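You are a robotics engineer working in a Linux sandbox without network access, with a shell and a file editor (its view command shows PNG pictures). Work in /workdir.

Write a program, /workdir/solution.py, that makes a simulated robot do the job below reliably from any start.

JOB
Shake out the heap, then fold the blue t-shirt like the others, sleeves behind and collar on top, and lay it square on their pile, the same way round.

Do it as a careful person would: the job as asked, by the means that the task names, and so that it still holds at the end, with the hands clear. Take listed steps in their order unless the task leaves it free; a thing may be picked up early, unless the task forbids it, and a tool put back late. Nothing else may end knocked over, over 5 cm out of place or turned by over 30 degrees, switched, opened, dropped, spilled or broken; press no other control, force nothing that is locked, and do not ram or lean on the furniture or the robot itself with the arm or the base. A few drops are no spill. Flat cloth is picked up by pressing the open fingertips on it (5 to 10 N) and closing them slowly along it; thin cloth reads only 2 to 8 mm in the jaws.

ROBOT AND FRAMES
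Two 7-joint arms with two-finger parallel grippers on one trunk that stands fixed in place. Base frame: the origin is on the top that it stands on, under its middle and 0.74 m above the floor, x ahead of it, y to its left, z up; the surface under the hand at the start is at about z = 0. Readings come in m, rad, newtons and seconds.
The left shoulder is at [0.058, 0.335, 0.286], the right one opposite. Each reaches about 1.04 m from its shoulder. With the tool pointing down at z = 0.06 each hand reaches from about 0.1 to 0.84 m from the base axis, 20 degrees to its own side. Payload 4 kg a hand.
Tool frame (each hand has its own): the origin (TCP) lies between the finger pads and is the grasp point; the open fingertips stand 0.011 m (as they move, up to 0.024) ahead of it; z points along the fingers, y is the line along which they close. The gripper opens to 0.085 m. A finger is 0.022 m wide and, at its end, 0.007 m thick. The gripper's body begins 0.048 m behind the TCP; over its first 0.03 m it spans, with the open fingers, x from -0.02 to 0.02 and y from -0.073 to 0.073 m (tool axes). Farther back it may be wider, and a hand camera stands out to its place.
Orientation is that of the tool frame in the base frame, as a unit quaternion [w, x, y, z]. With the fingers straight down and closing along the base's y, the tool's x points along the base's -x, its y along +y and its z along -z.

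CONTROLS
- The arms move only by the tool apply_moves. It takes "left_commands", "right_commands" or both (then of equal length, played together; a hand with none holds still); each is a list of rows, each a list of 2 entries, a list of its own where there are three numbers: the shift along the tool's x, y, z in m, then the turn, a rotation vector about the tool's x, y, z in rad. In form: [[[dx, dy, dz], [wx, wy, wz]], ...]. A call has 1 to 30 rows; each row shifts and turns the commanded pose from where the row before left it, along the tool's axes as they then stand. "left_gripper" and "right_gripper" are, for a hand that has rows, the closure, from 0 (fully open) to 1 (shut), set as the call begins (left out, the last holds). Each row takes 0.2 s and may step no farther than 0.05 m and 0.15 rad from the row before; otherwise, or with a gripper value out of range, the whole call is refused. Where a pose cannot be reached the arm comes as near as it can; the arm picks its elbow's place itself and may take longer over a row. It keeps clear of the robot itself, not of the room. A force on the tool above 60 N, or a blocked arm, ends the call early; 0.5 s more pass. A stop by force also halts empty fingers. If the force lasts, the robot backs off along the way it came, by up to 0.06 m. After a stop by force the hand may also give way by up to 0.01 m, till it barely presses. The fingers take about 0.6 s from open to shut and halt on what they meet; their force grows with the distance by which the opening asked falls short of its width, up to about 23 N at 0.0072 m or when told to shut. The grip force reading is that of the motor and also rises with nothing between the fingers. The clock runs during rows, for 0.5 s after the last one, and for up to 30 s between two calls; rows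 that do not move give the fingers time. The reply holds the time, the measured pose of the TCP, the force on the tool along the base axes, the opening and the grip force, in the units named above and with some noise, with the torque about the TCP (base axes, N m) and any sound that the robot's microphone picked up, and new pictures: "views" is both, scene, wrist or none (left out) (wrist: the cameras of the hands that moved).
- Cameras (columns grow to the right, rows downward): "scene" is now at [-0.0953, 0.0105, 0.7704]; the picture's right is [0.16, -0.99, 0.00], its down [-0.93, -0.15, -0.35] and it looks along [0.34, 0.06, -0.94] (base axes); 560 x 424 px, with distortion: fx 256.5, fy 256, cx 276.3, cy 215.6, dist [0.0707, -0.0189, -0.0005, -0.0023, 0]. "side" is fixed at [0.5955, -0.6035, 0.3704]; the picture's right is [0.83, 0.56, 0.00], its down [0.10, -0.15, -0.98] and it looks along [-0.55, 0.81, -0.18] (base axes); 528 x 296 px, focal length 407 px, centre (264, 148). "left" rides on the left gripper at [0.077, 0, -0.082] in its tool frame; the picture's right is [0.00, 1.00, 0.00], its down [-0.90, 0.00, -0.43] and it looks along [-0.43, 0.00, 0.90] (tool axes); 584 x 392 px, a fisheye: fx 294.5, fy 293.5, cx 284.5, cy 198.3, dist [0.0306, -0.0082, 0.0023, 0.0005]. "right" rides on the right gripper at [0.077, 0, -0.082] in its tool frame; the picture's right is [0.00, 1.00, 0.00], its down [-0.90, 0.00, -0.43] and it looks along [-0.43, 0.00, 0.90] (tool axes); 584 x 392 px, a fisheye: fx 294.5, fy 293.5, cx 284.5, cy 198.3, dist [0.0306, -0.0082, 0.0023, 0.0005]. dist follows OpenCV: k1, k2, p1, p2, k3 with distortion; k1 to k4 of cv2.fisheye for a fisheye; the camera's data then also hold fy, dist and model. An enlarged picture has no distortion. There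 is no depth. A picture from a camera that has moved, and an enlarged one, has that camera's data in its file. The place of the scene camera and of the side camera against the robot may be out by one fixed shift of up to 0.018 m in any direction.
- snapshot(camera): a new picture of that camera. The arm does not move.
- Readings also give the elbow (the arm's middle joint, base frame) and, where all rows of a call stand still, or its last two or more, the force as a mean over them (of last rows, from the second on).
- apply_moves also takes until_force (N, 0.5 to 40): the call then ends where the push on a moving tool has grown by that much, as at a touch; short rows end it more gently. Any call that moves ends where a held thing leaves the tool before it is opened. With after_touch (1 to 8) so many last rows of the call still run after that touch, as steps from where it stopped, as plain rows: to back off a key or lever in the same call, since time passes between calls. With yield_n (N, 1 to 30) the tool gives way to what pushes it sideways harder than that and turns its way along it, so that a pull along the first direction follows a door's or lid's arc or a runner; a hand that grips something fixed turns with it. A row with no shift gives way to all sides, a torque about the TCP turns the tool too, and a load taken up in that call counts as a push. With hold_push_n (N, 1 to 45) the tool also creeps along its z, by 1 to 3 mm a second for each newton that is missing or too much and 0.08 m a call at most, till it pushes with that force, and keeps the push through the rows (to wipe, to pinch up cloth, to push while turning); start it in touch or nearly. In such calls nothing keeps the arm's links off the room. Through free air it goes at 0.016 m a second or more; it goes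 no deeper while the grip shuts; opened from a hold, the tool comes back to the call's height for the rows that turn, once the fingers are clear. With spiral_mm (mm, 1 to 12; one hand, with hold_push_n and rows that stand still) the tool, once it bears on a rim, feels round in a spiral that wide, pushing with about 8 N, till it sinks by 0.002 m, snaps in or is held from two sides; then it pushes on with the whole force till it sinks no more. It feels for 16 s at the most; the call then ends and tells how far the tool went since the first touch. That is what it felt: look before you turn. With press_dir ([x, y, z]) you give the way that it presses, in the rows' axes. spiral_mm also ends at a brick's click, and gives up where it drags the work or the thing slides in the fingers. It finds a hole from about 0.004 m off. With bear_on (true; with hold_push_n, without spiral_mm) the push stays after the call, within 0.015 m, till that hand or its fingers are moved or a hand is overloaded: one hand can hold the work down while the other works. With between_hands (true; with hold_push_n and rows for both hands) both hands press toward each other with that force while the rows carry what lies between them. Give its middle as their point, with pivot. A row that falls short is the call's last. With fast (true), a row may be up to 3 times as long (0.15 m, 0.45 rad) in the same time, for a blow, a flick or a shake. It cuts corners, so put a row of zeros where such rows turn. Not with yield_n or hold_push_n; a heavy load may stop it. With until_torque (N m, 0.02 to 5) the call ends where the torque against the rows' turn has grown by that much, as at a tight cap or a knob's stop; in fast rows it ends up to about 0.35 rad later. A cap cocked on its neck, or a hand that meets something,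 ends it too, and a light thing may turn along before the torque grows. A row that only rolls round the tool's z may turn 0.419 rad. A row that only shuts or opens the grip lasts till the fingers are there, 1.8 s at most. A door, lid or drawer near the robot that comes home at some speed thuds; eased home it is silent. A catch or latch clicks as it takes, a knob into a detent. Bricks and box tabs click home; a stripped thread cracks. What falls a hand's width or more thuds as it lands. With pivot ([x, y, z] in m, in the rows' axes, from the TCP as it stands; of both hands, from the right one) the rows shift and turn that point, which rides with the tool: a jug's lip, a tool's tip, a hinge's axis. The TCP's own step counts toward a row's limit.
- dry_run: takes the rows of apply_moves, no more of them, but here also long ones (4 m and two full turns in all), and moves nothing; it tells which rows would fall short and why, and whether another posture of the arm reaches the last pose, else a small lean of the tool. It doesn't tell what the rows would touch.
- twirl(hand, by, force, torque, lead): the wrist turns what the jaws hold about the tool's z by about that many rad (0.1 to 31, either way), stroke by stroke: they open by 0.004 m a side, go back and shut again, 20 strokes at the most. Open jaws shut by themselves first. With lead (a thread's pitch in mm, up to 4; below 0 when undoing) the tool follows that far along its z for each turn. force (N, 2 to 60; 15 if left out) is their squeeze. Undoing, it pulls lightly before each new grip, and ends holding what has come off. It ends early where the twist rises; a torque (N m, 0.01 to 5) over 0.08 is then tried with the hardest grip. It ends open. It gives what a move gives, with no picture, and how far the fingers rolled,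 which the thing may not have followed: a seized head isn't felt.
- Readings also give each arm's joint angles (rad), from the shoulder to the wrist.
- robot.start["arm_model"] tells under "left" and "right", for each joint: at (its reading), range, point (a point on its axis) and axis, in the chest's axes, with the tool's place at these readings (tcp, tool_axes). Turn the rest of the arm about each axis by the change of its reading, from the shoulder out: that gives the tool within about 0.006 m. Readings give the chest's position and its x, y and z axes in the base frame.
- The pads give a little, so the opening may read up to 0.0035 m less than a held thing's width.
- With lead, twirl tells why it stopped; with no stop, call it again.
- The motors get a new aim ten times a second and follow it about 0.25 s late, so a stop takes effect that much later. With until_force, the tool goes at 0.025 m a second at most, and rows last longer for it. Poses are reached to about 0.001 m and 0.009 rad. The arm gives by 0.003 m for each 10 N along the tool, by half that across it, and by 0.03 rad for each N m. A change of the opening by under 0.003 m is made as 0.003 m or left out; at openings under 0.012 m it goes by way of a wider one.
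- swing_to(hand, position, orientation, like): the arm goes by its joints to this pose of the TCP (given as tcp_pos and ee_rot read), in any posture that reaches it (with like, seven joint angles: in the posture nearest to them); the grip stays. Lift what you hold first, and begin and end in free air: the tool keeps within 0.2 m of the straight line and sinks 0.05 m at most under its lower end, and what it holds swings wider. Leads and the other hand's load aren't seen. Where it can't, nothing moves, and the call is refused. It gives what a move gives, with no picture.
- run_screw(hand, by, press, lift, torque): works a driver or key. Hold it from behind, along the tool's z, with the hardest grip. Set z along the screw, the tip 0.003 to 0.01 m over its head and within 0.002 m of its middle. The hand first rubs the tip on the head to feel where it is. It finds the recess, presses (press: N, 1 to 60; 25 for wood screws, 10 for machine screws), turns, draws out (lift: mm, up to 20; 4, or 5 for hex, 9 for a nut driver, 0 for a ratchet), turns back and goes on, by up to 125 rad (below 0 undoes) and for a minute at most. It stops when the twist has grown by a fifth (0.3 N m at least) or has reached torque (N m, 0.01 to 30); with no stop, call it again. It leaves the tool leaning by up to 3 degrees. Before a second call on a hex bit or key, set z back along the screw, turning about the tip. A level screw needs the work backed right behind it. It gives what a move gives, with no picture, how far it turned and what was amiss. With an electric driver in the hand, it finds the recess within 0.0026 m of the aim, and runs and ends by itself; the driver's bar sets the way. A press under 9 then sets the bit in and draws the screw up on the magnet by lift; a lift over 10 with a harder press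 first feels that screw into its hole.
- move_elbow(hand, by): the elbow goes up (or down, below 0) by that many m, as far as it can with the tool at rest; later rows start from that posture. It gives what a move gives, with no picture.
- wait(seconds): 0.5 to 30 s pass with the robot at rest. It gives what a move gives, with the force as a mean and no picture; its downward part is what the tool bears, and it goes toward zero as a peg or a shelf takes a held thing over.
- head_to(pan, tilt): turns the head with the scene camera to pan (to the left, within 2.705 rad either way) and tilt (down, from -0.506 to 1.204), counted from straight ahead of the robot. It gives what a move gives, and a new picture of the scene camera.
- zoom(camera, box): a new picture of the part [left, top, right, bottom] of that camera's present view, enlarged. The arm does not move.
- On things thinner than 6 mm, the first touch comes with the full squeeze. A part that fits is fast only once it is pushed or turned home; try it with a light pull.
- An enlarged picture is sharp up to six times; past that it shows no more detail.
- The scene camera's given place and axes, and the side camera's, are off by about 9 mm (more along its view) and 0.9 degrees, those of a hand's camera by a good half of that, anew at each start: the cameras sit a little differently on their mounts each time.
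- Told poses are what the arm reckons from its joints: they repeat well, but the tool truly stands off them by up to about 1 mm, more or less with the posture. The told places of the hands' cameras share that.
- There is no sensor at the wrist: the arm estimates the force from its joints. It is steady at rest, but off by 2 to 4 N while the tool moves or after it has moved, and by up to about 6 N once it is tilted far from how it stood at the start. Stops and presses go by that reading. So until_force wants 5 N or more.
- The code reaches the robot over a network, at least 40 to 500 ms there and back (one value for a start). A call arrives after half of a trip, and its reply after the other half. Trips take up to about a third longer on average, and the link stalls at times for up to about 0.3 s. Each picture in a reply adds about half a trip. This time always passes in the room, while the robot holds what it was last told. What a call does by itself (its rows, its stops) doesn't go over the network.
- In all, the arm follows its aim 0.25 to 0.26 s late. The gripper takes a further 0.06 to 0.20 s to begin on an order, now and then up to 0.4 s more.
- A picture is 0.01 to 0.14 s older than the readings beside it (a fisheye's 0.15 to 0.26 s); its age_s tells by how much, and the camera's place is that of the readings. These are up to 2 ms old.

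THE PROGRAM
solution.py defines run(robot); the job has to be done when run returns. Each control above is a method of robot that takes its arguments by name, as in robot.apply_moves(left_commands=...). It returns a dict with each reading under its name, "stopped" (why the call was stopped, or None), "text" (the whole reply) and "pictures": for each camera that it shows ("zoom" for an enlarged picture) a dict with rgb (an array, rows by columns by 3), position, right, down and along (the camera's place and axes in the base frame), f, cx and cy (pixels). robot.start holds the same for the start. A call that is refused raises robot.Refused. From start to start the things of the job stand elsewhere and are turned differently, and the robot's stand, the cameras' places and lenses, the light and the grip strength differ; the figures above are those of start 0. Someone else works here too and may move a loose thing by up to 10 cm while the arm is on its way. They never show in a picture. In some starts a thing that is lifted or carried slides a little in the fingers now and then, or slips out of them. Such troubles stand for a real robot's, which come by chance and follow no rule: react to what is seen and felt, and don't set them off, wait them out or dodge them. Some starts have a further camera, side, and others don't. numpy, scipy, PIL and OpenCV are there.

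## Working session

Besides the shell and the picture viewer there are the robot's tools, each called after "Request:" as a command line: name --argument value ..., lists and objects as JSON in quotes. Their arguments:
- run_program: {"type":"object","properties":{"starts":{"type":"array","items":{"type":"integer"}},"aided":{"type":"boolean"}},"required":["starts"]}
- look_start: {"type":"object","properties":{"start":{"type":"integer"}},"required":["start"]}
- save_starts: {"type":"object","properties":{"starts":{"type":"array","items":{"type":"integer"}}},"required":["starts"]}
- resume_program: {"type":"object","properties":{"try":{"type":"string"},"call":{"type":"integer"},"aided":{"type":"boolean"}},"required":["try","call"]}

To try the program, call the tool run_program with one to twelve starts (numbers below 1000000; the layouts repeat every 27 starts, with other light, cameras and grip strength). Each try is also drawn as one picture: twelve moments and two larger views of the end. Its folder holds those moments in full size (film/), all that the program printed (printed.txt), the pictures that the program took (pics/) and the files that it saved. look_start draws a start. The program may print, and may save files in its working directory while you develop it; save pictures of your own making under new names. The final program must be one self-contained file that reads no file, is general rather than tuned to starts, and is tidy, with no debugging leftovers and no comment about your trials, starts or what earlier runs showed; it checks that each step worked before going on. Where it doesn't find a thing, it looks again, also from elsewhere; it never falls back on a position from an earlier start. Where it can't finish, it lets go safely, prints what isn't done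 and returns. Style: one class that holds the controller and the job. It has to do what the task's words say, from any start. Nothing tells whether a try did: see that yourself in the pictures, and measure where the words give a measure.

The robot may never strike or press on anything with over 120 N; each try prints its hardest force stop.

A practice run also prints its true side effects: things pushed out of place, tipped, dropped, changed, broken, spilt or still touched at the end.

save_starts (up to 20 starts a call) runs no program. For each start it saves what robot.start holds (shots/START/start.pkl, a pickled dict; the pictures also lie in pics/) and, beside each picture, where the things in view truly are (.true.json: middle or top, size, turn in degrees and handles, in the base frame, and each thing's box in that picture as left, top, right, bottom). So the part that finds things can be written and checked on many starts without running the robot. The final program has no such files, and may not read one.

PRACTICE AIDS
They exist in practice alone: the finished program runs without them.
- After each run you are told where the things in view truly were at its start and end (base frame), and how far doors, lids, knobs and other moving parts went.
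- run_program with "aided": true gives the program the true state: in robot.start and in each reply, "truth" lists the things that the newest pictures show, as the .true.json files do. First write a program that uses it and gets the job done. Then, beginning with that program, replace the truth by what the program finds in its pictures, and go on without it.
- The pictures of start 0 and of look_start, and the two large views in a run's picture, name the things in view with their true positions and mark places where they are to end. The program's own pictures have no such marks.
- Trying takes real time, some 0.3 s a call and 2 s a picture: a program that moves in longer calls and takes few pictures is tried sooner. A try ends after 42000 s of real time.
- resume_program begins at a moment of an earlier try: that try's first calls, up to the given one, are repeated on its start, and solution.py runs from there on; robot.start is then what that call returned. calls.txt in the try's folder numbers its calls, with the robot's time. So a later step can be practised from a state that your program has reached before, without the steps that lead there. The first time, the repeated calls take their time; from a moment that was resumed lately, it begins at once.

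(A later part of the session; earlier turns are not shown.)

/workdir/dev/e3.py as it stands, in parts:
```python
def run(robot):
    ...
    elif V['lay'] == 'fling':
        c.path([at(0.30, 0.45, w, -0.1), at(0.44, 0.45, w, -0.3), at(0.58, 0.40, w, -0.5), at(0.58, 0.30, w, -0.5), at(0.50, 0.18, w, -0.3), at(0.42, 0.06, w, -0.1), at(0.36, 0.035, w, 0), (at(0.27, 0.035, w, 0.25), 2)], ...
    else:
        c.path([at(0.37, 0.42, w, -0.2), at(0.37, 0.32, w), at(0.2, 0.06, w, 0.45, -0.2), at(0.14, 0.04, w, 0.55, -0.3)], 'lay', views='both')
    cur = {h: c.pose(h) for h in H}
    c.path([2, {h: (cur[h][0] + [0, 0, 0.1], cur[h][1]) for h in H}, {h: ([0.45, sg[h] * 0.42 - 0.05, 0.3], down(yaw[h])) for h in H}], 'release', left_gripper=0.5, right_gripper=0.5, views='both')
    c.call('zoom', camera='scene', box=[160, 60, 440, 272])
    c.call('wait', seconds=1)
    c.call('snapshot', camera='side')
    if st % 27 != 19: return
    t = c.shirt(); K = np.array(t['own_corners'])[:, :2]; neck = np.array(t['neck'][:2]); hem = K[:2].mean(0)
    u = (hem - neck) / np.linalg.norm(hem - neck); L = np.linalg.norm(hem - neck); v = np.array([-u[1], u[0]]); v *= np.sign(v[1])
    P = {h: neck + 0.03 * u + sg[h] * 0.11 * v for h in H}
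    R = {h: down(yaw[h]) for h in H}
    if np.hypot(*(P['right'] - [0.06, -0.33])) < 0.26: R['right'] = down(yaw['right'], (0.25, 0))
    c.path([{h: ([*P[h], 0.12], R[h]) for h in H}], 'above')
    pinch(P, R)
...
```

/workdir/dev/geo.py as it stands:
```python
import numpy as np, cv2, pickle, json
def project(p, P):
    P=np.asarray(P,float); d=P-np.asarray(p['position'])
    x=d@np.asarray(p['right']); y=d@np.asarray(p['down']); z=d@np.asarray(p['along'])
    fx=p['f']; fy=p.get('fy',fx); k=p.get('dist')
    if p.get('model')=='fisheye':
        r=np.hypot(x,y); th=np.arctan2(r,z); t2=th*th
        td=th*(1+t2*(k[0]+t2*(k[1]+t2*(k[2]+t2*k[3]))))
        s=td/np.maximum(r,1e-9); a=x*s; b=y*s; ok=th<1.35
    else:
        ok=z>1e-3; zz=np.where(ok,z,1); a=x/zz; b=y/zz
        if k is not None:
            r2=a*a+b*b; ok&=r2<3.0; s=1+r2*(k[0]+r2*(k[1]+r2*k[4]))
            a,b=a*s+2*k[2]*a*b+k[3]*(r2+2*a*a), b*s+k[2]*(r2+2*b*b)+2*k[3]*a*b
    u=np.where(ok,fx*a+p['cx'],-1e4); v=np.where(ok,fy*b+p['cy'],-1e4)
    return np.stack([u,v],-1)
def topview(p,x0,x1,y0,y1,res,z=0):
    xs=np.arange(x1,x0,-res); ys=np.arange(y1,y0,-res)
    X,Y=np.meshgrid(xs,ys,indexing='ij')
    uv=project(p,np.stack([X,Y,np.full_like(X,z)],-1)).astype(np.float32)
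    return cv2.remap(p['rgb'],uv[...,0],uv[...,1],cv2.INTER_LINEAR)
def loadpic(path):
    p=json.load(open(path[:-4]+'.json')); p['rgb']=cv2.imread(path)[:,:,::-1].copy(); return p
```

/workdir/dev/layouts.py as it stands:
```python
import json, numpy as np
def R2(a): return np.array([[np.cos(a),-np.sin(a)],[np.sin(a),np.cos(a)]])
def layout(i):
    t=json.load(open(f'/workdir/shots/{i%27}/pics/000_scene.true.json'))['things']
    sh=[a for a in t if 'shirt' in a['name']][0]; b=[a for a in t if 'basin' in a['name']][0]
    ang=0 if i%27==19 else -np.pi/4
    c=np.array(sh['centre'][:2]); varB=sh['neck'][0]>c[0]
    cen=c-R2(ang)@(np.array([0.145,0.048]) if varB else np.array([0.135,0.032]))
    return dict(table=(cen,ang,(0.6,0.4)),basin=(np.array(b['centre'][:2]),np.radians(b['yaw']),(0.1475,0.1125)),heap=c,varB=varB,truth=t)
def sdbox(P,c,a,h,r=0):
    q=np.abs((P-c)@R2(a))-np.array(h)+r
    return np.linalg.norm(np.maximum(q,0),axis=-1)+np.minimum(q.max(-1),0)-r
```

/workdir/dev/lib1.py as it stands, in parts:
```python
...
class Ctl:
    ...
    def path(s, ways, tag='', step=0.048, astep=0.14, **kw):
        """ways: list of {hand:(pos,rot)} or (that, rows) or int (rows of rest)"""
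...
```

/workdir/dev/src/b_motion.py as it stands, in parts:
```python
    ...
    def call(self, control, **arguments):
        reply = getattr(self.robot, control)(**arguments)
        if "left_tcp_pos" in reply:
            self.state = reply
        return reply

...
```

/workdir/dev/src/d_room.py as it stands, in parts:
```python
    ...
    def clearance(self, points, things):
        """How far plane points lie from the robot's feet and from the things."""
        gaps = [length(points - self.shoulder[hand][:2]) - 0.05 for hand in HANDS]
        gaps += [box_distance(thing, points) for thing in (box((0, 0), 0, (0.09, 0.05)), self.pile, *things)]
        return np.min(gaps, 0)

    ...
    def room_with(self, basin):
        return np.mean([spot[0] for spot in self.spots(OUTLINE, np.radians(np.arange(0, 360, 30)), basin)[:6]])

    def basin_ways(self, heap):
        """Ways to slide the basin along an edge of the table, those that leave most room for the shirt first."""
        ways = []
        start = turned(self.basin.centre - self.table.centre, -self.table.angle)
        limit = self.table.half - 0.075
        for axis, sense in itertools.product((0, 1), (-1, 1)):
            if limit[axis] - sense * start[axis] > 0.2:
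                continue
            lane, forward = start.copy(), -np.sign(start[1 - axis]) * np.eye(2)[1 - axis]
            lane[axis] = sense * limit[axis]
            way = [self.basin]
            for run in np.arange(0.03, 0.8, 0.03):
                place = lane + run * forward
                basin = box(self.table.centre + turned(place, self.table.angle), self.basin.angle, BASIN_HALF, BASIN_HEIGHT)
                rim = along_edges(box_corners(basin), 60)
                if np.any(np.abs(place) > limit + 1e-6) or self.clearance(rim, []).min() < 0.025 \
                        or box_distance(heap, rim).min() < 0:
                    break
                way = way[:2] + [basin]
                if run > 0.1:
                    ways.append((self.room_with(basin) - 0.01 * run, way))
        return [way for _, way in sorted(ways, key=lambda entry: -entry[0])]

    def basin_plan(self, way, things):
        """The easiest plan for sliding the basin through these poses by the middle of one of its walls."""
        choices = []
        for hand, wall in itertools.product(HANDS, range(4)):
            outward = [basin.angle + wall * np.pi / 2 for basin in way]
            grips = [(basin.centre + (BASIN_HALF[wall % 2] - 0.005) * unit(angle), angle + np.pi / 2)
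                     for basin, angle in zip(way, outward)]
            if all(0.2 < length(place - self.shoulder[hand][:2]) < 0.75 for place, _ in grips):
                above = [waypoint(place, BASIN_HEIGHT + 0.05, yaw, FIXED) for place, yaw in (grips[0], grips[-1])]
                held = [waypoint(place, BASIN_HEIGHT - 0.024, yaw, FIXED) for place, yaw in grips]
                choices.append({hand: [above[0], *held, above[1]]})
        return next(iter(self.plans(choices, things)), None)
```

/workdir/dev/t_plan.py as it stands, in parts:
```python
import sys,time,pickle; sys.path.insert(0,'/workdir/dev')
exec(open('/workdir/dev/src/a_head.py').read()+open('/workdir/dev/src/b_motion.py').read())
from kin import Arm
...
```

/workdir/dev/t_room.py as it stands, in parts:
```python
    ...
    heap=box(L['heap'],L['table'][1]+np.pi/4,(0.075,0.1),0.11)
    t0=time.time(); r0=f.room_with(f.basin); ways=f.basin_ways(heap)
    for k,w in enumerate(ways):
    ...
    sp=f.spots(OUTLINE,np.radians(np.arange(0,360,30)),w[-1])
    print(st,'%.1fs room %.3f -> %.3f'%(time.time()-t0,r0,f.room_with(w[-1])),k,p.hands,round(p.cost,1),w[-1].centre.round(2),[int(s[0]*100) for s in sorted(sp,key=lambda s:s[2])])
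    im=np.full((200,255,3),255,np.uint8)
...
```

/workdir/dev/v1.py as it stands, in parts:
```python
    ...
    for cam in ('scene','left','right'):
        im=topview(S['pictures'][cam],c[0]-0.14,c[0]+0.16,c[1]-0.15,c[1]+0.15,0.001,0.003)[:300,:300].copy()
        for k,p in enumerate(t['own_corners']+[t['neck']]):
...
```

View /workdir/pics/t.png

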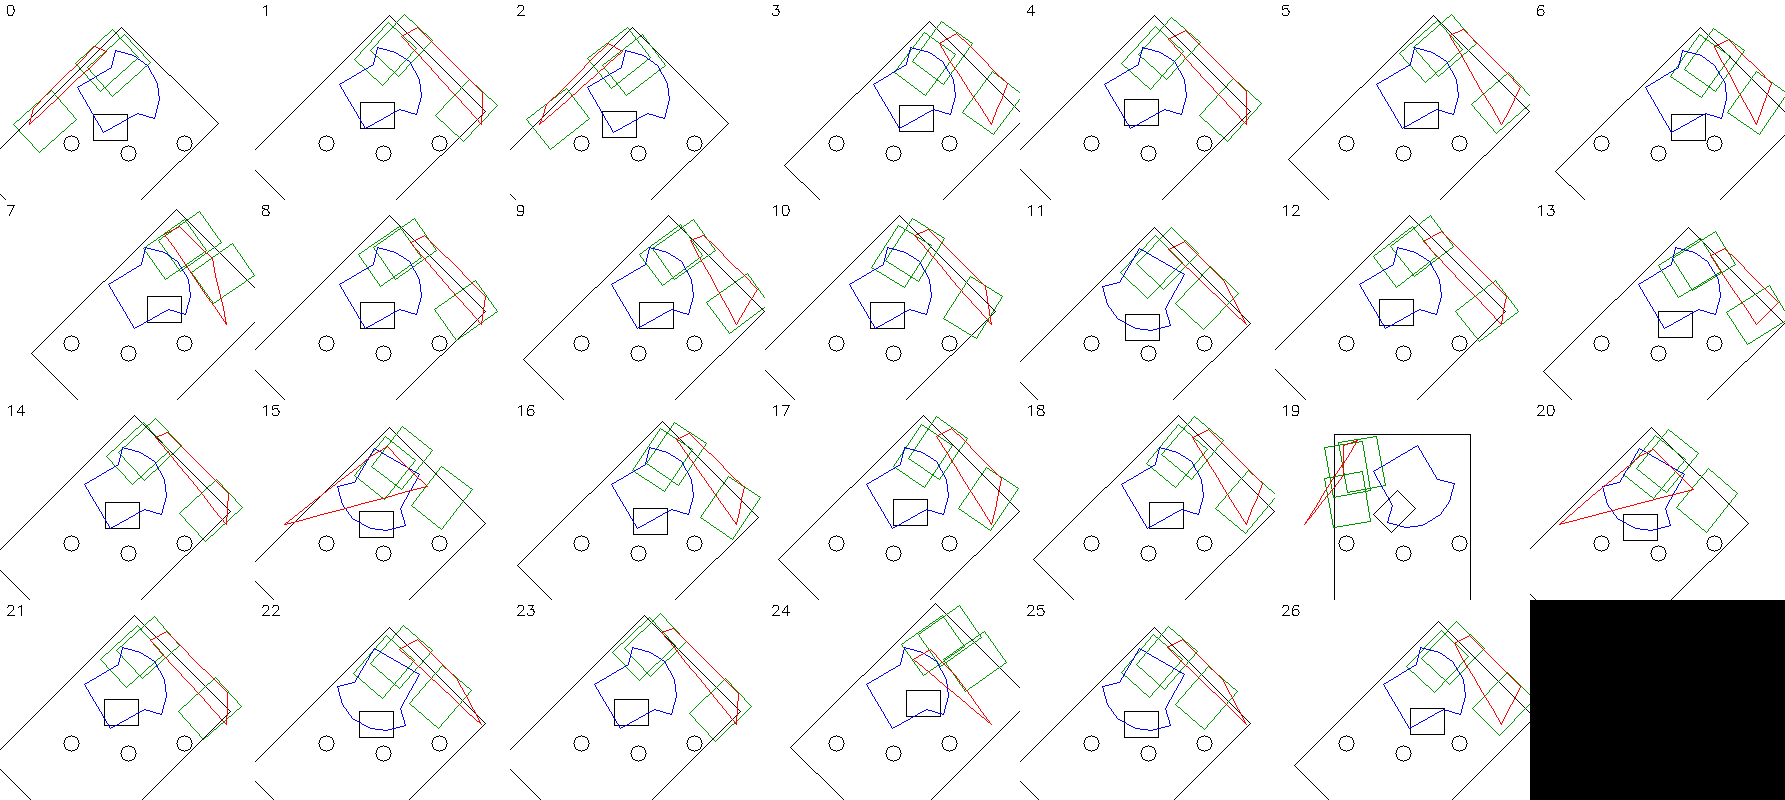

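```bash
cd /workdir/dev/src; python3 - <<'E'
s=open('d_room.py').read()
a=s.index('    def basin_ways'); b=s.index('    def basin_plan')
s=s[:a]+'''    def basin_ways(self, heap):
        """Ways to slide the basin along an edge of the table, those that leave most room for the shirt first."""
        def free(basin):
            rim = along_edges(box_corners(basin), 60)
            return self.clearance(rim, []).min() > 0.025 and box_distance(basin, heap).min() > 0.01

        ways = []
        start = turned(self.basin.centre - self.table.centre, -self.table.angle)
        limit = self.table.half - 0.075
        square = self.basin.angle + wrap(4 * (self.table.angle - self.basin.angle)) / 4
        for axis, sense, turn in itertools.product((0, 1), (-1, 1), (0, -np.pi / 2, np.pi / 2)):
            if limit[axis] - sense * start[axis] > 0.2:
                continue
            lane, forward = start.copy(), -np.sign(start[1 - axis]) * np.eye(2)[1 - axis]
            lane[axis] = sense * limit[axis]
            way, best = [self.basin], None
            for run in np.arange(0.03, 0.8, 0.03):
                place = lane + run * forward
                basin = box(self.table.centre + turned(place, self.table.angle), square + turn, BASIN_HALF, BASIN_HEIGHT)
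                if np.any(np.abs(place) > limit + 1e-6) or not free(basin):
                    break
                way = way[:2] + [basin]
                best = way if run > 0.1 else None
            if best:
                ways.append((self.room_with(best[-1]) - 0.005 * abs(turn), best))
        return [way for _, way in sorted(ways, key=lambda entry: -entry[0])]

'''+s[b:]
open('d_room.py','w').write(s)
E
cd ..; sed -i 's/ways=f.basin_ways(heap)/ways=f.basin_ways(heap.centre+turned(unit(np.arange(0,6.28,0.2))*[0.078,0.11],heap.angle))/' t_room.py; sed -i 's/w\[-1\].centre.round(2),/w[-1].centre.round(2),round(w[-1].angle-w[0].angle,1),/' t_room.py; OMP_NUM_THREADS=1 python3 t_room.py
```

```text
0 1.1s room -0.029 -> 0.047 0 ('left',) 0.1 [0.02 0.66] 0.1 [4, 3, 5, 4, 2, 4, 3, 4, 2, 3, 5, 2]
1 1.9s room -0.006 -> 0.069 0 ('right',) 0.0 [ 0.25 -0.49] -0.0 [6, 5, 7, 6, 5, 6, 5, 6, 5, 6, 7, 5]
2 1.0s room -0.030 -> 0.047 0 ('left',) 0.1 [0.03 0.64] 0.1 [4, 3, 5, 4, 2, 4, 3, 4, 2, 3, 5, 2]
3 1.7s room -0.023 -> 0.019 0 ('right',) 0.0 [ 0.23 -0.65] -0.2 [0, 1, 0, 1, 2, 0, 0, 0, 0, 0, 2, 1]
4 2.0s room -0.011 -> 0.069 0 ('right',) 0.0 [ 0.26 -0.49] -0.1 [6, 5, 7, 6, 5, 6, 5, 6, 5, 6, 7, 5]
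5 1.8s room -0.004 -> 0.036 0 ('right',) 0.0 [ 0.26 -0.63] 0.1 [2, 3, 3, 2, 3, 3, 1, 2, 2, 1, 4, 3]
6 1.5s room -0.029 -> 0.001 0 ('right',) 0.0 [ 0.19 -0.69] -0.2 [-1, 0, -1, 0, 0, 0, -1, 0, -1, -1, 2, 0]
7 1.7s room -0.001 -> 0.019 0 ('right',) 0.0 [ 0.3  -0.73] 0.2 [0, 1, 1, 1, 2, 0, 0, 0, 0, 0, 3, 1]
8 2.0s room -0.009 -> 0.069 0 ('right',) 0.0 [ 0.25 -0.49] 0.2 [6, 5, 7, 6, 5, 6, 5, 6, 5, 6, 7, 5]
9 1.7s room -0.005 -> 0.036 0 ('right',) 0.0 [ 0.25 -0.63] 0.2 [2, 3, 3, 2, 3, 3, 1, 2, 2, 1, 4, 3]
10 2.8s room -0.010 -> 0.069 0 ('right',) 0.0 [ 0.25 -0.49] -0.2 [6, 5, 7, 6, 5, 6, 5, 6, 5, 6, 7, 5]
11 2.4s room -0.029 -> 0.046 0 ('right',) 0.0 [ 0.2  -0.48] -1.6 [4, 2, 5, 3, 3, 4, 2, 4, 2, 3, 5, 3]
12 2.6s room -0.009 -> 0.069 0 ('right',) 0.0 [ 0.25 -0.49] 0.1 [6, 5, 7, 6, 5, 6, 5, 6, 5, 6, 7, 5]
13 1.9s room -0.026 -> 0.019 0 ('right',) 0.0 [ 0.18 -0.63] 0.2 [0, 1, 0, 1, 2, 0, 0, 0, 0, 0, 3, 1]
14 2.5s room -0.004 -> 0.069 0 ('right',) 0.0 [ 0.25 -0.49] 0.0 [6, 5, 7, 6, 5, 6, 5, 6, 5, 6, 7, 5]
15 2.2s room -0.033 -> 0.046 0 ('right',) 0.0 [ 0.18 -0.49] -1.7 [4, 2, 5, 3, 3, 4, 2, 4, 2, 3, 5, 3]
16 1.9s room -0.020 -> 0.036 0 ('right',) 0.0 [ 0.23 -0.59] -0.2 [2, 3, 3, 2, 3, 3, 1, 2, 2, 1, 4, 3]
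17 2.0s room -0.007 -> 0.036 0 ('right',) 0.0 [ 0.26 -0.63] -0.2 [2, 3, 3, 2, 3, 3, 1, 2, 2, 1, 4, 3]
18 2.0s room -0.010 -> 0.036 0 ('right',) 0.0 [ 0.26 -0.62] -0.1 [2, 3, 3, 2, 3, 3, 1, 2, 2, 1, 4, 3]
19 2.3s room 0.026 -> 0.055 0 ('left',) 0.0 [0.29 0.32] -0.2 [5, 3, 4, 4, 4, 3, 4, 5, 4, 5, 4, 5]
20 1.2s room -0.033 -> 0.047 0 ('left',) 0.1 [0.03 0.64] -0.1 [4, 3, 5, 4, 2, 4, 3, 4, 2, 3, 5, 2]
21 2.0s room -0.009 -> 0.069 0 ('right',) 0.0 [ 0.26 -0.48] 0.1 [6, 5, 7, 6, 5, 6, 5, 6, 5, 6, 7, 5]
22 1.5s room -0.030 -> 0.046 0 ('right',) 0.0 [ 0.18 -0.49] -1.6 [4, 2, 5, 3, 3, 4, 2, 4, 2, 3, 5, 3]
23 1.9s room 0.001 -> 0.069 0 ('right',) 0.0 [ 0.26 -0.49] 0.0 [6, 5, 7, 6, 5, 6, 5, 6, 5, 6, 7, 5]
24 1.7s room 0.013 -> 0.036 0 ('right',) 0.0 [ 0.33 -0.7 ] 0.2 [2, 3, 3, 2, 3, 3, 1, 2, 2, 1, 4, 3]
25 1.7s room -0.029 -> 0.046 0 ('right',) 0.0 [ 0.18 -0.49] -1.6 [4, 2, 5, 3, 3, 4, 2, 4, 2, 3, 5, 3]
26 1.8s room -0.020 -> 0.019 0 ('right',) 0.0 [ 0.23 -0.65] -0.0 [0, 1, 1, 1, 2, 0, 0, 0, 0, 0, 3, 1]
```

```bash
cd /workdir; cat > dev/v2.py <<'E'
import sys; sys.path.insert(0,'dev')
from geo import *
from layouts import *
L=layout(1); c,a,h=L['table']
def tv(p,z):
    U,V=np.meshgrid(np.arange(1.2,0.3,-0.0025),np.arange(0.55,-0.55,-0.0025),indexing='ij')
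    P=np.stack([U,V],-1)@R2(a).T+c
    uv=project(p,np.dstack([P,np.full_like(U,z)])).astype(np.float32)
    im=cv2.remap(p['rgb'],uv[...,0],uv[...,1],cv2.INTER_LINEAR)
    for u in (0.6,0.7,0.8,0.9): cv2.line(im,(0,int((1.2-u)/0.0025)),(440,int((1.2-u)/0.0025)),(255,0,0) if u==0.6 else (0,255,0))
    return im
ps=[loadpic('runs/005_start1/pics/'+n+'.png') for n in ('016_scene','016_right','000_right')]
print([p['position'] for p in ps])
cv2.imwrite('pics/t.png',np.vstack([np.hstack([tv(p,z) for p in ps]) for z in (0.0,0.12)])[:,:,::-1])
E
python3 dev/v2.py
```

```text
[[-0.0784, 0.0001, 0.7824], [0.4526, -0.5452, 0.3804], [0.357, -0.1529, 0.3916]]
```

View /workdir/pics/t.png

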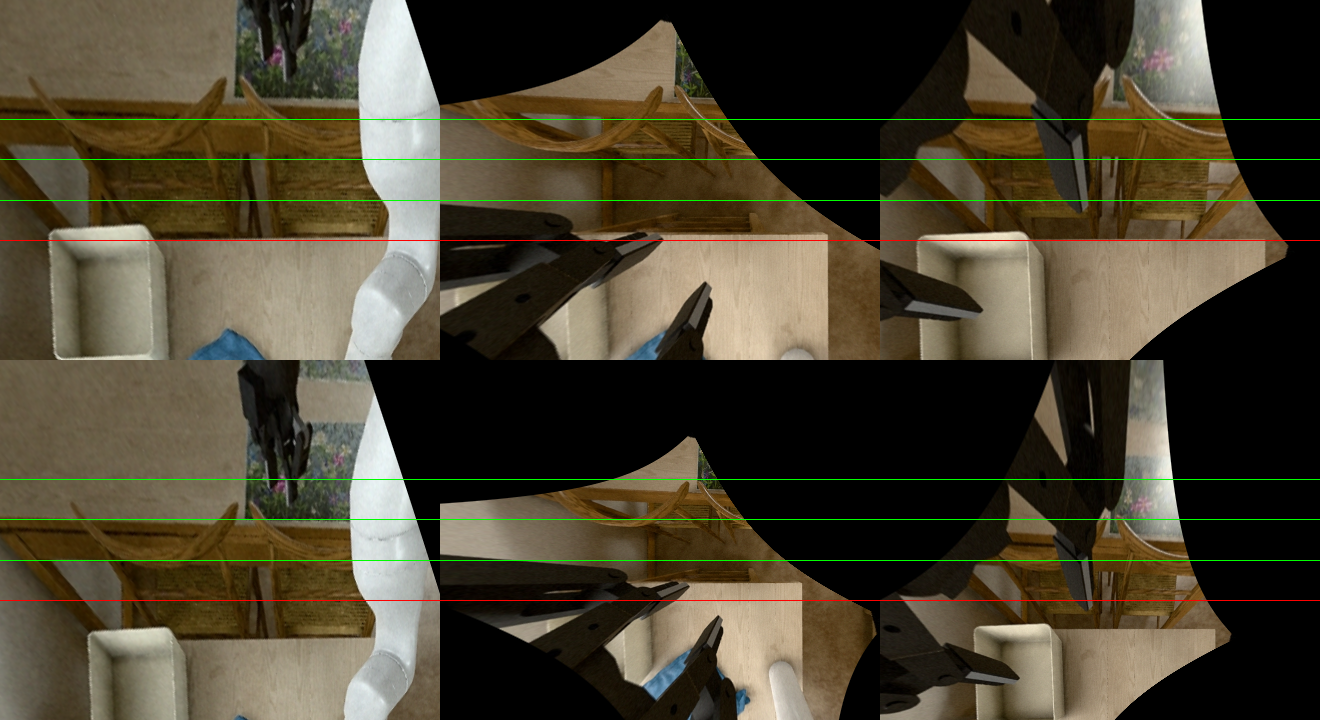

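```bash
cd /workdir; cat > dev/v3.py <<'E'
import sys; sys.path.insert(0,'dev')
from geo import *
ims=[];pl=[]
for st in (0,2,3,5,6,7,9,13,16,19,24,25):
    p=loadpic(f'runs/004_start{st}/pics/002_scene.png')
    ims.append(topview(p,-0.3,0.95,-0.85,0.75,0.005,0)[:250,:320])
    p=loadpic(f'runs/004_start{st}/pics/001_scene.png')
    pl.append(topview(p,-0.5,0.3,-0.12,0.68,0.0025,0.03)[:320,:320])
cv2.imwrite('pics/t.png',np.vstack([np.hstack(a[i:i+6]) for a in (ims,pl) for i in (0,6)])[:,:,::-1])
E
python3 dev/v3.py
```

```text
(no output)
```

View /workdir/pics/t.png

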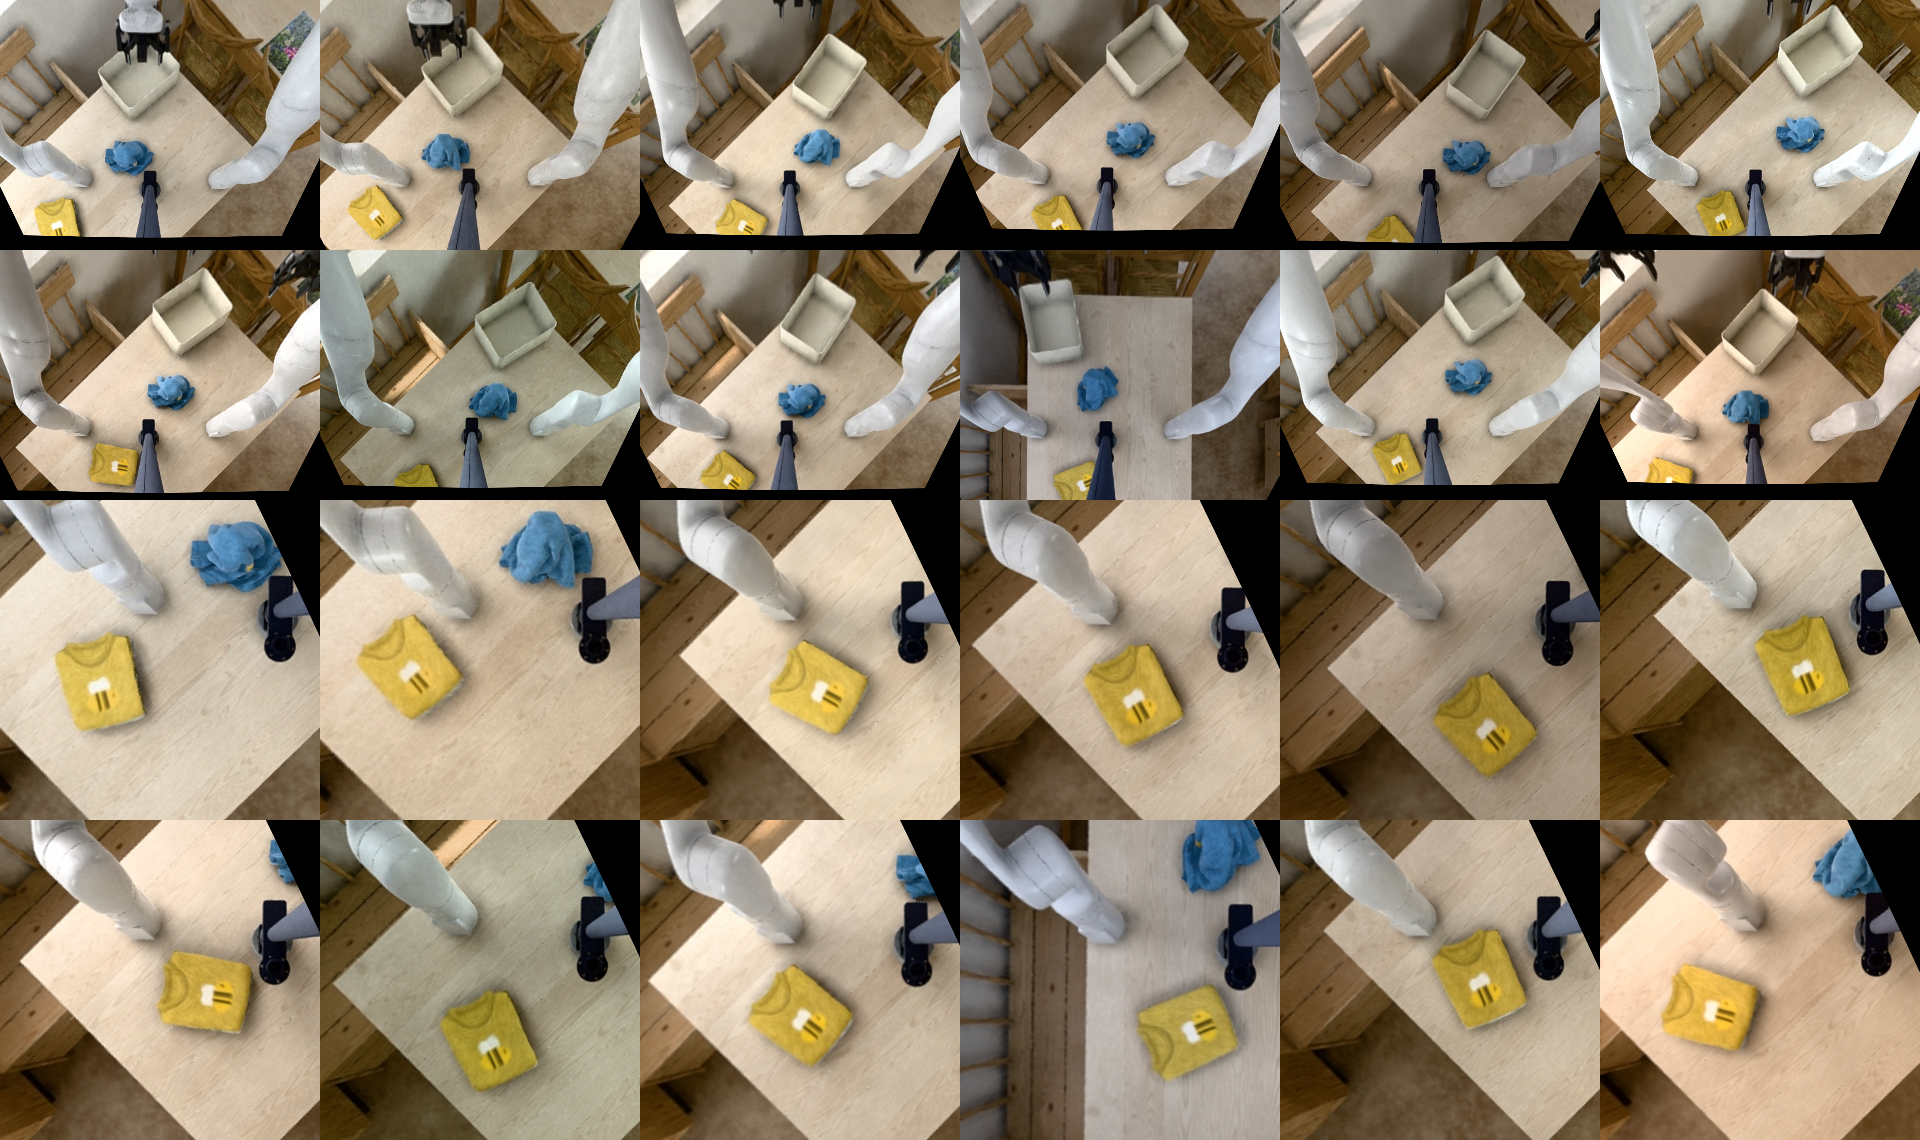

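```bash
cd /workdir/dev/src; cat > c_see.py <<'E'

    # ---- Pictures ----

    def picture(self, camera, around=None):
        """A new picture, enlarged to what shows the points around, if any are given."""
        picture = dict(self.call("snapshot", camera=camera)["pictures"][camera], camera=camera)
        return picture if around is None else self.enlarged(picture, around)

    def enlarged(self, picture, around):
        pixels = self.project(picture, np.asarray(around, float))
        size = np.array(picture["rgb"].shape[1::-1])
        half = np.minimum((np.ptp(pixels, axis=0) / size).max(), 1) * size / 2
        middle = np.clip((pixels.min(0) + pixels.max(0)) / 2, half, size - half)
        reply = self.call("zoom", camera=picture["camera"], box=np.r_[middle - half, middle + half].astype(int).tolist())
        return dict(reply["pictures"]["zoom"], camera=picture["camera"])

    def in_camera(self, picture, points, mount):
        """Points in a camera's true axes. Its mount's error is a turn, an offset, and a shift against the robot."""
        turn, offset, shift = mount[picture["camera"]].reshape(3, 3)
        axes = np.array([picture["right"], picture["down"], picture["along"]])
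        return ((points - picture["position"] - shift) @ axes.T - offset) @ Rotation.from_rotvec(turn).as_matrix()

    def project(self, picture, points):
        x, y, z = np.moveaxis(self.in_camera(picture, points, self.mount), -1, 0)
        k = picture.get("dist") or [0] * 5
        if picture.get("model") == "fisheye":
            angle = np.arctan2(np.hypot(x, y), z)
            scale = angle * np.polyval([*k[3::-1], 1], angle ** 2) / np.maximum(np.hypot(x, y), 1e-9)
            x, y, seen = x * scale, y * scale, angle < 1.2
        else:
            x, y = x / np.maximum(z, 1e-3), y / np.maximum(z, 1e-3)
            r2 = x * x + y * y
            scale, seen = np.polyval([k[4], k[1], k[0], 1], r2), r2 < 2.5
            x, y = (x * scale + 2 * k[2] * x * y + k[3] * (r2 + 2 * x * x),
                    y * scale + 2 * k[3] * x * y + k[2] * (r2 + 2 * y * y))
        pixels = np.stack([picture["f"] * x + picture["cx"], picture.get("fy", picture["f"]) * y + picture["cy"]], -1)
        return np.where(seen[..., None], pixels, -1e3)

    def sample(self, picture, points):
        """The colours that a picture shows at a grid of points, and where it shows them at all."""
        pixels = self.project(picture, points).astype(np.float32)
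        colours = cv2.remap(picture["rgb"].astype(np.float32), pixels, None, cv2.INTER_LINEAR, borderMode=cv2.BORDER_REPLICATE)
        return colours, np.all((pixels >= 0) & (pixels <= np.array(picture["rgb"].shape[1::-1]) - 1), -1)

    def top_view(self, picture, area, cell, height=0.0):
        """A picture laid on a level rectangle: its colours, where they are valid, and each cell's place."""
        steps = [np.arange(-half, half + cell / 2, cell) for half in area.half]
        places = area.centre + turned(np.stack(np.meshgrid(*steps), -1), area.angle)
        return *self.sample(picture, lifted(places, height)), places

    @staticmethod
    def blue(colours):
        red, green, blue = np.moveaxis(colours, -1, 0)
        return (blue > 1.35 * red + 8) & (green > 1.15 * red + 4)

    @staticmethod
    def yellow(colours):
        red, green, blue = np.moveaxis(colours, -1, 0)
        return (green > 1.55 * blue + 8) & (green > 0.72 * red) & (red > 60)

    @staticmethod
    def blob(mask):
        """The largest patch of a mask with its holes filled."""
        mask = cv2.morphologyEx(mask.astype(np.uint8), cv2.MORPH_OPEN, np.ones((3, 3), np.uint8))
        contours = cv2.findContours(mask, cv2.RETR_EXTERNAL, cv2.CHAIN_APPROX_NONE)[0]
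        largest = sorted(contours, key=cv2.contourArea)[-1:]
        return cv2.drawContours(np.zeros_like(mask), largest, -1, 1, cv2.FILLED) > 0

    # ---- Calibration: the table's grain must fall on the same places in all pictures ----

    def grain(self, picture, area, cell):
        colours, seen, places = self.top_view(picture, area, cell)
        light = np.log(colours.mean(-1) + 5)
        plain = seen & ~self.blue(colours) & ~self.yellow(colours) & (box_distance(self.table, places) < -0.01)
        plain &= np.abs(light - np.median(light[plain])) < 0.4
        plain &= (self.clearance(places, []) > 0.01) & (box_distance(self.basin, places) > 0.04)
        detail = cv2.GaussianBlur(light, (0, 0), 1.0) - cv2.GaussianBlur(light, (0, 0), 4.0)
        return np.clip(detail, -0.03, 0.03), cv2.erode(plain.astype(np.uint8), np.ones((11, 11), np.uint8)) > 0, places

    @staticmethod
    def matches(first, second, search, size=40):
        """Patches of one grain map found again in another: both places, and how sharply each way is told."""
        (detail, plain, places), (other, other_plain, _) = first, second
        cell, found, sums = length(places[0, 1] - places[0, 0]), [], []
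        for row, column in itertools.product(*(range(search, n - size - search, size // 2) for n in detail.shape)):
            patch = np.s_[row:row + size, column:column + size]
            if plain[patch].all() and other_plain[patch].all():
                window = other[row - search:row + size + search, column - search:column + size + search]
                sums.append(cv2.matchTemplate(window, detail[patch], cv2.TM_CCOEFF_NORMED))
                _, peak, _, (x, y) = cv2.minMaxLoc(sums[-1])
                if peak < 0.5 or not (0 < x < 2 * search and 0 < y < 2 * search):
                    continue
                slope = np.array(np.gradient(sums[-1][y - 1:y + 2, x - 1:x + 2]))[::-1, 1, 1]
                near = sums[-1][y - 1:y + 2, x - 1:x + 2]
                mixed = (near[0, 2] + near[2, 0] - near[0, 0] - near[2, 2]) / 4
                curve = np.array([[2 * peak - near[1, 0] - near[1, 2], mixed], [mixed, 2 * peak - near[0, 1] - near[2, 1]]])
                if np.linalg.eigvalsh(curve)[0] > 0.003:
                    shift = np.array([x, y]) - search + np.clip(np.linalg.solve(curve, slope), -1, 1)
                    place = places[patch].mean((0, 1))
                    found.append((place, place + shift * cell, np.linalg.cholesky(curve).T))
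        return found

    def on_table(self, picture, places, mount):
        """Where what was put at these places comes to lie under other mounts."""
        rays = self.in_camera(picture, lifted(places, 0), self.mount)
        frame = self.in_camera(picture, np.vstack([np.zeros(3), np.eye(3)]), mount)
        back = np.linalg.inv(frame[1:] - frame[0])
        eye, rays = -frame[0] @ back, rays @ back
        return eye[:2] - rays[:, :2] * eye[2] / rays[:, 2:]

    def calibrate(self, overviews, close_ups):
        """Fits the cameras' mounts; returns how many patches of grain agree with the fit."""
        area, cell = box((0.15, 0), 0, (0.6, 0.6)), 0.002
        spread = {camera: np.repeat([0.009, 0.006, 0.008] if camera == "scene" else [0.005, 0.003, 1e-5], 3)
                  for camera in self.mount}
        pictures = overviews + close_ups

        def mounts(values):
            return {camera: part * spread[camera] for camera, part in zip(spread, values.reshape(-1, 9))}

        def misfits(values):
            return np.concatenate([np.zeros((0, 2))] + [np.einsum("nij,nj->ni", sharpness, self.on_table(
                one, here, mounts(values)) - self.on_table(other, there, mounts(values))) / (0.2 * cell)
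                for one, other, here, there, sharpness in pairs])

        def residuals(values, tolerance):
            misfit = misfits(values)
            size = length(misfit)[:, None] / tolerance + 1e-9
            return np.r_[values, (misfit * np.sqrt(np.log1p(size ** 2)) / size).ravel()]

        values = np.zeros(9 * len(spread))
        for search, tolerances in ((24, (8, 3, 1.5)), (8, (2, 1))):
            maps, pairs = [self.grain(picture, area, cell) for picture in pictures], []
            for i, j in itertools.combinations(range(len(pictures)), 2):
                found = self.matches(maps[i], maps[j], search)
                if found:
                    pairs.append((pictures[i], pictures[j], *map(np.array, zip(*found))))
            for tolerance in tolerances:
                values = least_squares(residuals, values, args=(tolerance,), max_nfev=12).x
            agreeing = int((length(misfits(values)) < 1.5).sum())
            self.mount = mounts(values)
        return agreeing

    # ---- Finding the table, the basin and the pile ----

    @staticmethod
    def best_rectangle(score, places, seed, angles):
        """The rectangle round the seed that holds the greatest sum of a score map."""
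        cell, side = length(places[0, 1] - places[0, 0]), max(score.shape)
        centre = (seed - places[0, 0]) / cell
        best = (-np.inf,)
        for angle in angles:
            basis = turned(np.eye(2), angle).T
            upright = cv2.warpAffine(score.astype(np.float32), np.c_[basis, centre - basis.sum(1) * (side - 0.5)],
                                     (2 * side, 2 * side), flags=cv2.INTER_LINEAR | cv2.WARP_INVERSE_MAP)
            sums = cv2.integral(upright - 1e-3)
            low, high = np.full(2, side - 12), np.full(2, side + 12)
            for axis in (0, 1) * 3:
                table = sums if axis == 0 else sums.T
                run = table[high[1 - axis]] - table[low[1 - axis]]
                low[axis], high[axis] = run[:side].argmin(), side + run[side:].argmax()
                total = run[high[axis]] - run[low[axis]]
            if total > best[0]:
                best = (total, box(seed + turned((low + high) / 2 - side, angle) * cell, angle, (high - low) / 2 * cell))
        return best[1]

    def fit_rectangle(self, score, places, seed):
        rough = self.best_rectangle(score, places, seed, np.radians(np.arange(0, 90, 5)))
        return self.best_rectangle(score, places, seed, rough.angle + np.radians(np.arange(-4, 4.1, 0.5)))

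    def find_table(self, pictures):
        """The table top is the rectangle that is coloured like the ground round the robot's middle."""
        total = count = 0
        for picture in pictures:
            colours, seen, places = self.top_view(picture, box((0.1, 0), 0, (0.9, 0.9)), 0.006)
            shade = np.log(cv2.GaussianBlur(colours, (0, 0), 1.0) + 5)
            shade -= np.median(shade[seen & (length(places - (0.08, 0.03)) < 0.25)], 0)
            light = shade.mean(-1)
            unlike = np.hypot(np.minimum(light, 0) / 0.33, length(shade - light[..., None]) / 0.14)
            cloth = self.blue(colours) | self.yellow(colours)
            total, count = total + np.clip(2 - 2 * unlike, -1, 0.7) * (seen & ~cloth), count + seen
        return self.fit_rectangle(total / np.maximum(count, 1), places, np.array([0.15, 0.0]))

    def find_basin(self, picture, near, radius):
        """The basin's rim is four straight edges at its height. Returns how clear they are, and the basin."""
        def search(centre, reach, cell, angles):
            best, (long, short) = (-np.inf,), np.round((BASIN_HALF - 0.002) / cell).astype(int)
            colours, seen, places = self.top_view(picture, box(centre, 0, (reach + 0.2,) * 2), cell, BASIN_HEIGHT)
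            light, middle = np.log(colours.mean(-1) + 20), (len(seen) - 1) / 2
            free = seen & (box_distance(self.table, places) < 0.12) & ~self.blue(colours) & ~self.yellow(colours)
            layers = np.dstack([cv2.GaussianBlur(light, (0, 0), 0.8), free, light - np.median(light[free])])
            for angle in angles:
                warp = cv2.getRotationMatrix2D((middle, middle), np.degrees(angle), 1)
                light, free, pale = np.moveaxis(cv2.warpAffine(layers.astype(np.float32), warp, seen.shape), -1, 0)
                score = 0
                for axis, offset, run in ((1, long, short), (0, short, long)):
                    edge = np.abs(np.gradient(light, axis=axis)) - np.abs(np.gradient(light, axis=1 - axis))
                    edge = np.clip(edge, 0, 0.05) * free * (pale > -0.5)
                    edge = cv2.blur(edge, (int(1.7 * run) | 1, 3) if axis == 0 else (3, int(1.7 * run) | 1))
                    score = score + sum(np.log(np.roll(edge, sense * offset, axis) + 1e-3) for sense in (-1, 1))
                inside = np.abs(np.arange(len(seen)) - middle) * cell <= reach
                row, column = np.unravel_index(np.where(np.outer(inside, inside), score, -np.inf).argmax(), seen.shape)
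                if score[row, column] > best[0]:
                    best = (score[row, column], places.mean((0, 1)) + turned([column - middle, row - middle], angle) * cell, angle)
            return best

        _, centre, angle = search(near, radius, 0.004, np.radians(np.arange(0, 180, 3)))
        score, centre, angle = search(centre, 0.015, 0.002, angle + np.radians(np.arange(-3, 3.1, 0.5)))
        return np.exp(score / 4), box(centre, angle, BASIN_HALF, BASIN_HEIGHT)

    def find_pile(self, picture):
        """The pile's top as a rectangle whose angle points to its collar, or None."""
        colours, seen, places = self.top_view(picture, box((0, 0.1), 0, (0.7, 0.7)), 0.005, PILE_HEIGHT)
        top = self.blob(self.yellow(colours) & seen & (box_distance(self.table, places) < 0.01))
        if not 0.02 < top.sum() * 0.005 ** 2 < 0.07:
            return None
        seed = places[top].mean(0)
        colours, seen, places = self.top_view(picture, box(seed, 0, (0.18, 0.18)), 0.0015, PILE_HEIGHT)
        pile = self.fit_rectangle(2.0 * self.blob(self.yellow(colours) & seen) - 1, places, seed)
        if pile.half[1] > pile.half[0]:
            pile = box(pile.centre, pile.angle + np.pi / 2, pile.half[::-1])
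        light = np.log(self.top_view(picture, box(pile.centre, pile.angle, pile.half - (0.01, 0.03)), 0.001, PILE_HEIGHT)[0].mean(-1) + 5)
        seams = np.abs(cv2.GaussianBlur(light, (0, 0), 2) - cv2.GaussianBlur(light, (0, 0), 6)).mean(0)
        self.dbg = (seams[-32:].mean() / seams[:32].mean())
        collar = pile.angle + np.pi * (seams[:32].mean() > seams[-32:].mean())
        return box(pile.centre, wrap(collar), pile.half, PILE_HEIGHT)
E
python3 - <<'E'
s=open('a_head.py').read()
s=s.replace('''def box(centre''','''def lifted(places, height):
    return np.concatenate([places, np.full_like(places[..., :1], height)], -1)


def box(centre''',1).replace("np.zeros(6) for camera","np.zeros(9) for camera").replace("HALF_OUTLINE = np","PILE_HEIGHT = 0.035\nHALF_OUTLINE = np",1)
open('a_head.py','w').write(s)
E
cd ..; cat > load.py <<'E'
import sys,time,pickle,json,os; sys.path.insert(0,'/workdir/dev')
PARTS=[n for n in ('a_head','b_motion','c_see','d_room','e_cloth','f_job') if os.path.exists('/workdir/dev/src/'+n+'.py')]
SRC=''.join(open('/workdir/dev/src/'+n+'.py').read() for n in PARTS)
exec(compile(SRC,'sol','exec'))
from layouts import layout
def pic(path,cam=None):
    p=json.load(open(path+'.json')); p['rgb']=cv2.imread(path+'.png')[:,:,::-1].copy(); p['camera']=cam or {'zoom':'scene'}.get(path.split('_')[-1],path.split('_')[-1]); return p
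def folder(st=1):
    class R: start=pickle.load(open(f'/workdir/shots/{st%27}/start.pkl','rb'))
    return ShirtFolder(R)
def show(im): return np.clip(np.transpose(im,(1,0,2))[::-1,::-1,::-1],0,255).astype(np.uint8).copy()
E
cat > t_see.py <<'E'
from load import *
for st in (0,2,3,5,6,7,9,13,16,19,24,25):
    f=folder(st); L=layout(st); d=f'/workdir/runs/004_start{st}/pics/'
    a,b=pic(d+'002_scene'),pic(d+'001_scene'); t0=time.time()
    f.table=f.find_table([a,b]); T=box(*L['table']); t1=time.time()
    e=box_distance(T,box_corners(f.table))
    sc,f.basin=f.find_basin(a,np.array([0.4,0]),0.45); t2=time.time()
    f.pile=f.find_pile(b); t3=time.time()
    print(st,'tab',(2*f.table.half).round(3),(f.table.centre-T.centre).round(3),np.degrees(wrap(4*(f.table.angle-T.angle))/4).round(1),'basin %.3f'%sc,(f.basin.centre-L['basin'][0]).round(3),np.degrees(wrap(2*(f.basin.angle-L['basin'][1]))/2).round(1),
      'pile',f.pile.centre.round(3),np.degrees(f.pile.angle).round(),(2*f.pile.half).round(3),'%.2f'%f.dbg,'t %.1f %.1f %.1f'%(t1-t0,t2-t1,t3-t2))
E
OMP_NUM_THREADS=1 python3 t_see.py
```

```text
0 tab [0.822 1.206] [-0.003 -0.019] -0.5 basin 0.022 [-0.032  0.006] 89.5 pile [-0.156  0.427] 14.0 [0.212 0.182] 1.81 t 0.4 0.5 0.1
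2 tab [0.822 1.23 ] [-0.003 -0.009] 1.0 basin 0.023 [-0.031  0.005] 0.0 pile [-0.12   0.454] 40.0 [0.213 0.182] 1.72 t 0.2 0.5 0.1
3 tab [0.786 1.176] [-0.011 -0.012] 0.5 basin 0.026 [-0.059  0.046] -1.0 pile [-0.17   0.233] 60.0 [0.201 0.171] 1.53 t 0.3 0.5 0.1
5 tab [0.828 1.236] [-0.006 -0.   ] 1.5 basin 0.031 [-0.028  0.017] -1.5 pile [-0.187  0.243] 29.0 [0.213 0.183] 1.57 t 0.2 0.4 0.1
6 tab [0.816 1.212] [-0.008 -0.018] 0.5 basin 0.042 [ 0.015 -0.002] -1.0 pile [-0.262  0.166] 42.0 [0.213 0.182] 1.86 t 0.2 0.5 0.1
7 tab [0.816 1.254] [ 0.007 -0.065] -5.5 basin 0.029 [-0.039 -0.007] 0.0 pile [-0.113  0.171] 22.0 [0.213 0.182] 1.74 t 0.2 0.3 0.1
9 tab [0.81  1.278] [ 0.019 -0.037] 0.5 basin 0.038 [0.009 0.005] 1.0 pile [-0.131  0.165] 80.0 [0.213 0.177] 1.41 t 0.1 0.4 0.1
13 tab [0.834 1.272] [ 0.016 -0.039] -2.5 basin 0.028 [-0.027  0.   ] -0.5 pile [-0.251  0.255] 25.0 [0.215 0.186] 1.94 t 0.1 0.4 0.1
16 tab [0.816 1.206] [-0.012 -0.005] 2.0 basin 0.037 [-0.002  0.008] 1.0 pile [-0.189  0.276] 52.0 [0.207 0.18 ] 1.52 t 0.2 0.5 0.1
19 tab [1.242 0.792] [-0.001 -0.012] -0.5 basin 0.028 [0.018 0.018] 1.0 pile [-0.229  0.112] 113.0 [0.212 0.176] 1.62 t 0.2 0.4 0.1
24 tab [0.804 1.212] [-0.004 -0.022] -1.0 basin 0.021 [-0.058  0.024] -0.5 pile [-0.096  0.179] 24.0 [0.209 0.177] 1.86 t 0.2 0.5 0.1
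25 tab [0.798 1.176] [ 0.004 -0.021] -1.0 basin 0.043 [-0.022 -0.019] -0.5 pile [-0.171  0.402] 73.0 [0.209 0.174] 1.32 t 0.1 0.4 0.1
```

```bash
cd /workdir/dev; cat > t_v.py <<'E'
from load import *
ims=[]
for st in (0,3,5,9,24,25):
    f=folder(st); L=layout(st); d=f'/workdir/runs/004_start{st}/pics/'
    a,b=pic(d+'002_scene'),pic(d+'001_scene')
    f.table=f.find_table([a,b]); sc,f.basin=f.find_basin(a,np.array([0.4,0]),0.45)
    c,s,P=f.top_view(a,box(L['basin'][0],0,(0.24,0.24)),0.0015,0.085); c=np.ascontiguousarray(c)
    for B,col in ((f.basin,(255,0,0)),(box(*L['basin']),(0,255,0))):
        for q in box_corners(B): cv2.circle(c,tuple(((q-P[0,0])/0.0015).astype(int).tolist()),3,col,-1)
    c2,s,P=f.top_view(a,box((0.3,0),0,(0.8,0.8)),0.005,0); c2=np.ascontiguousarray(c2)
    cv2.polylines(c2,[((box_corners(f.table)-P[0,0])/0.005).astype(np.int32)],True,(255,0,0))
    ims.append(np.vstack([show(c)[:320,:320],show(c2)[:320,:320]]))
cv2.imwrite('/workdir/pics/t.png',np.hstack(ims))
E
OMP_NUM_THREADS=1 python3 t_v.py
```

```text
(no output)
```

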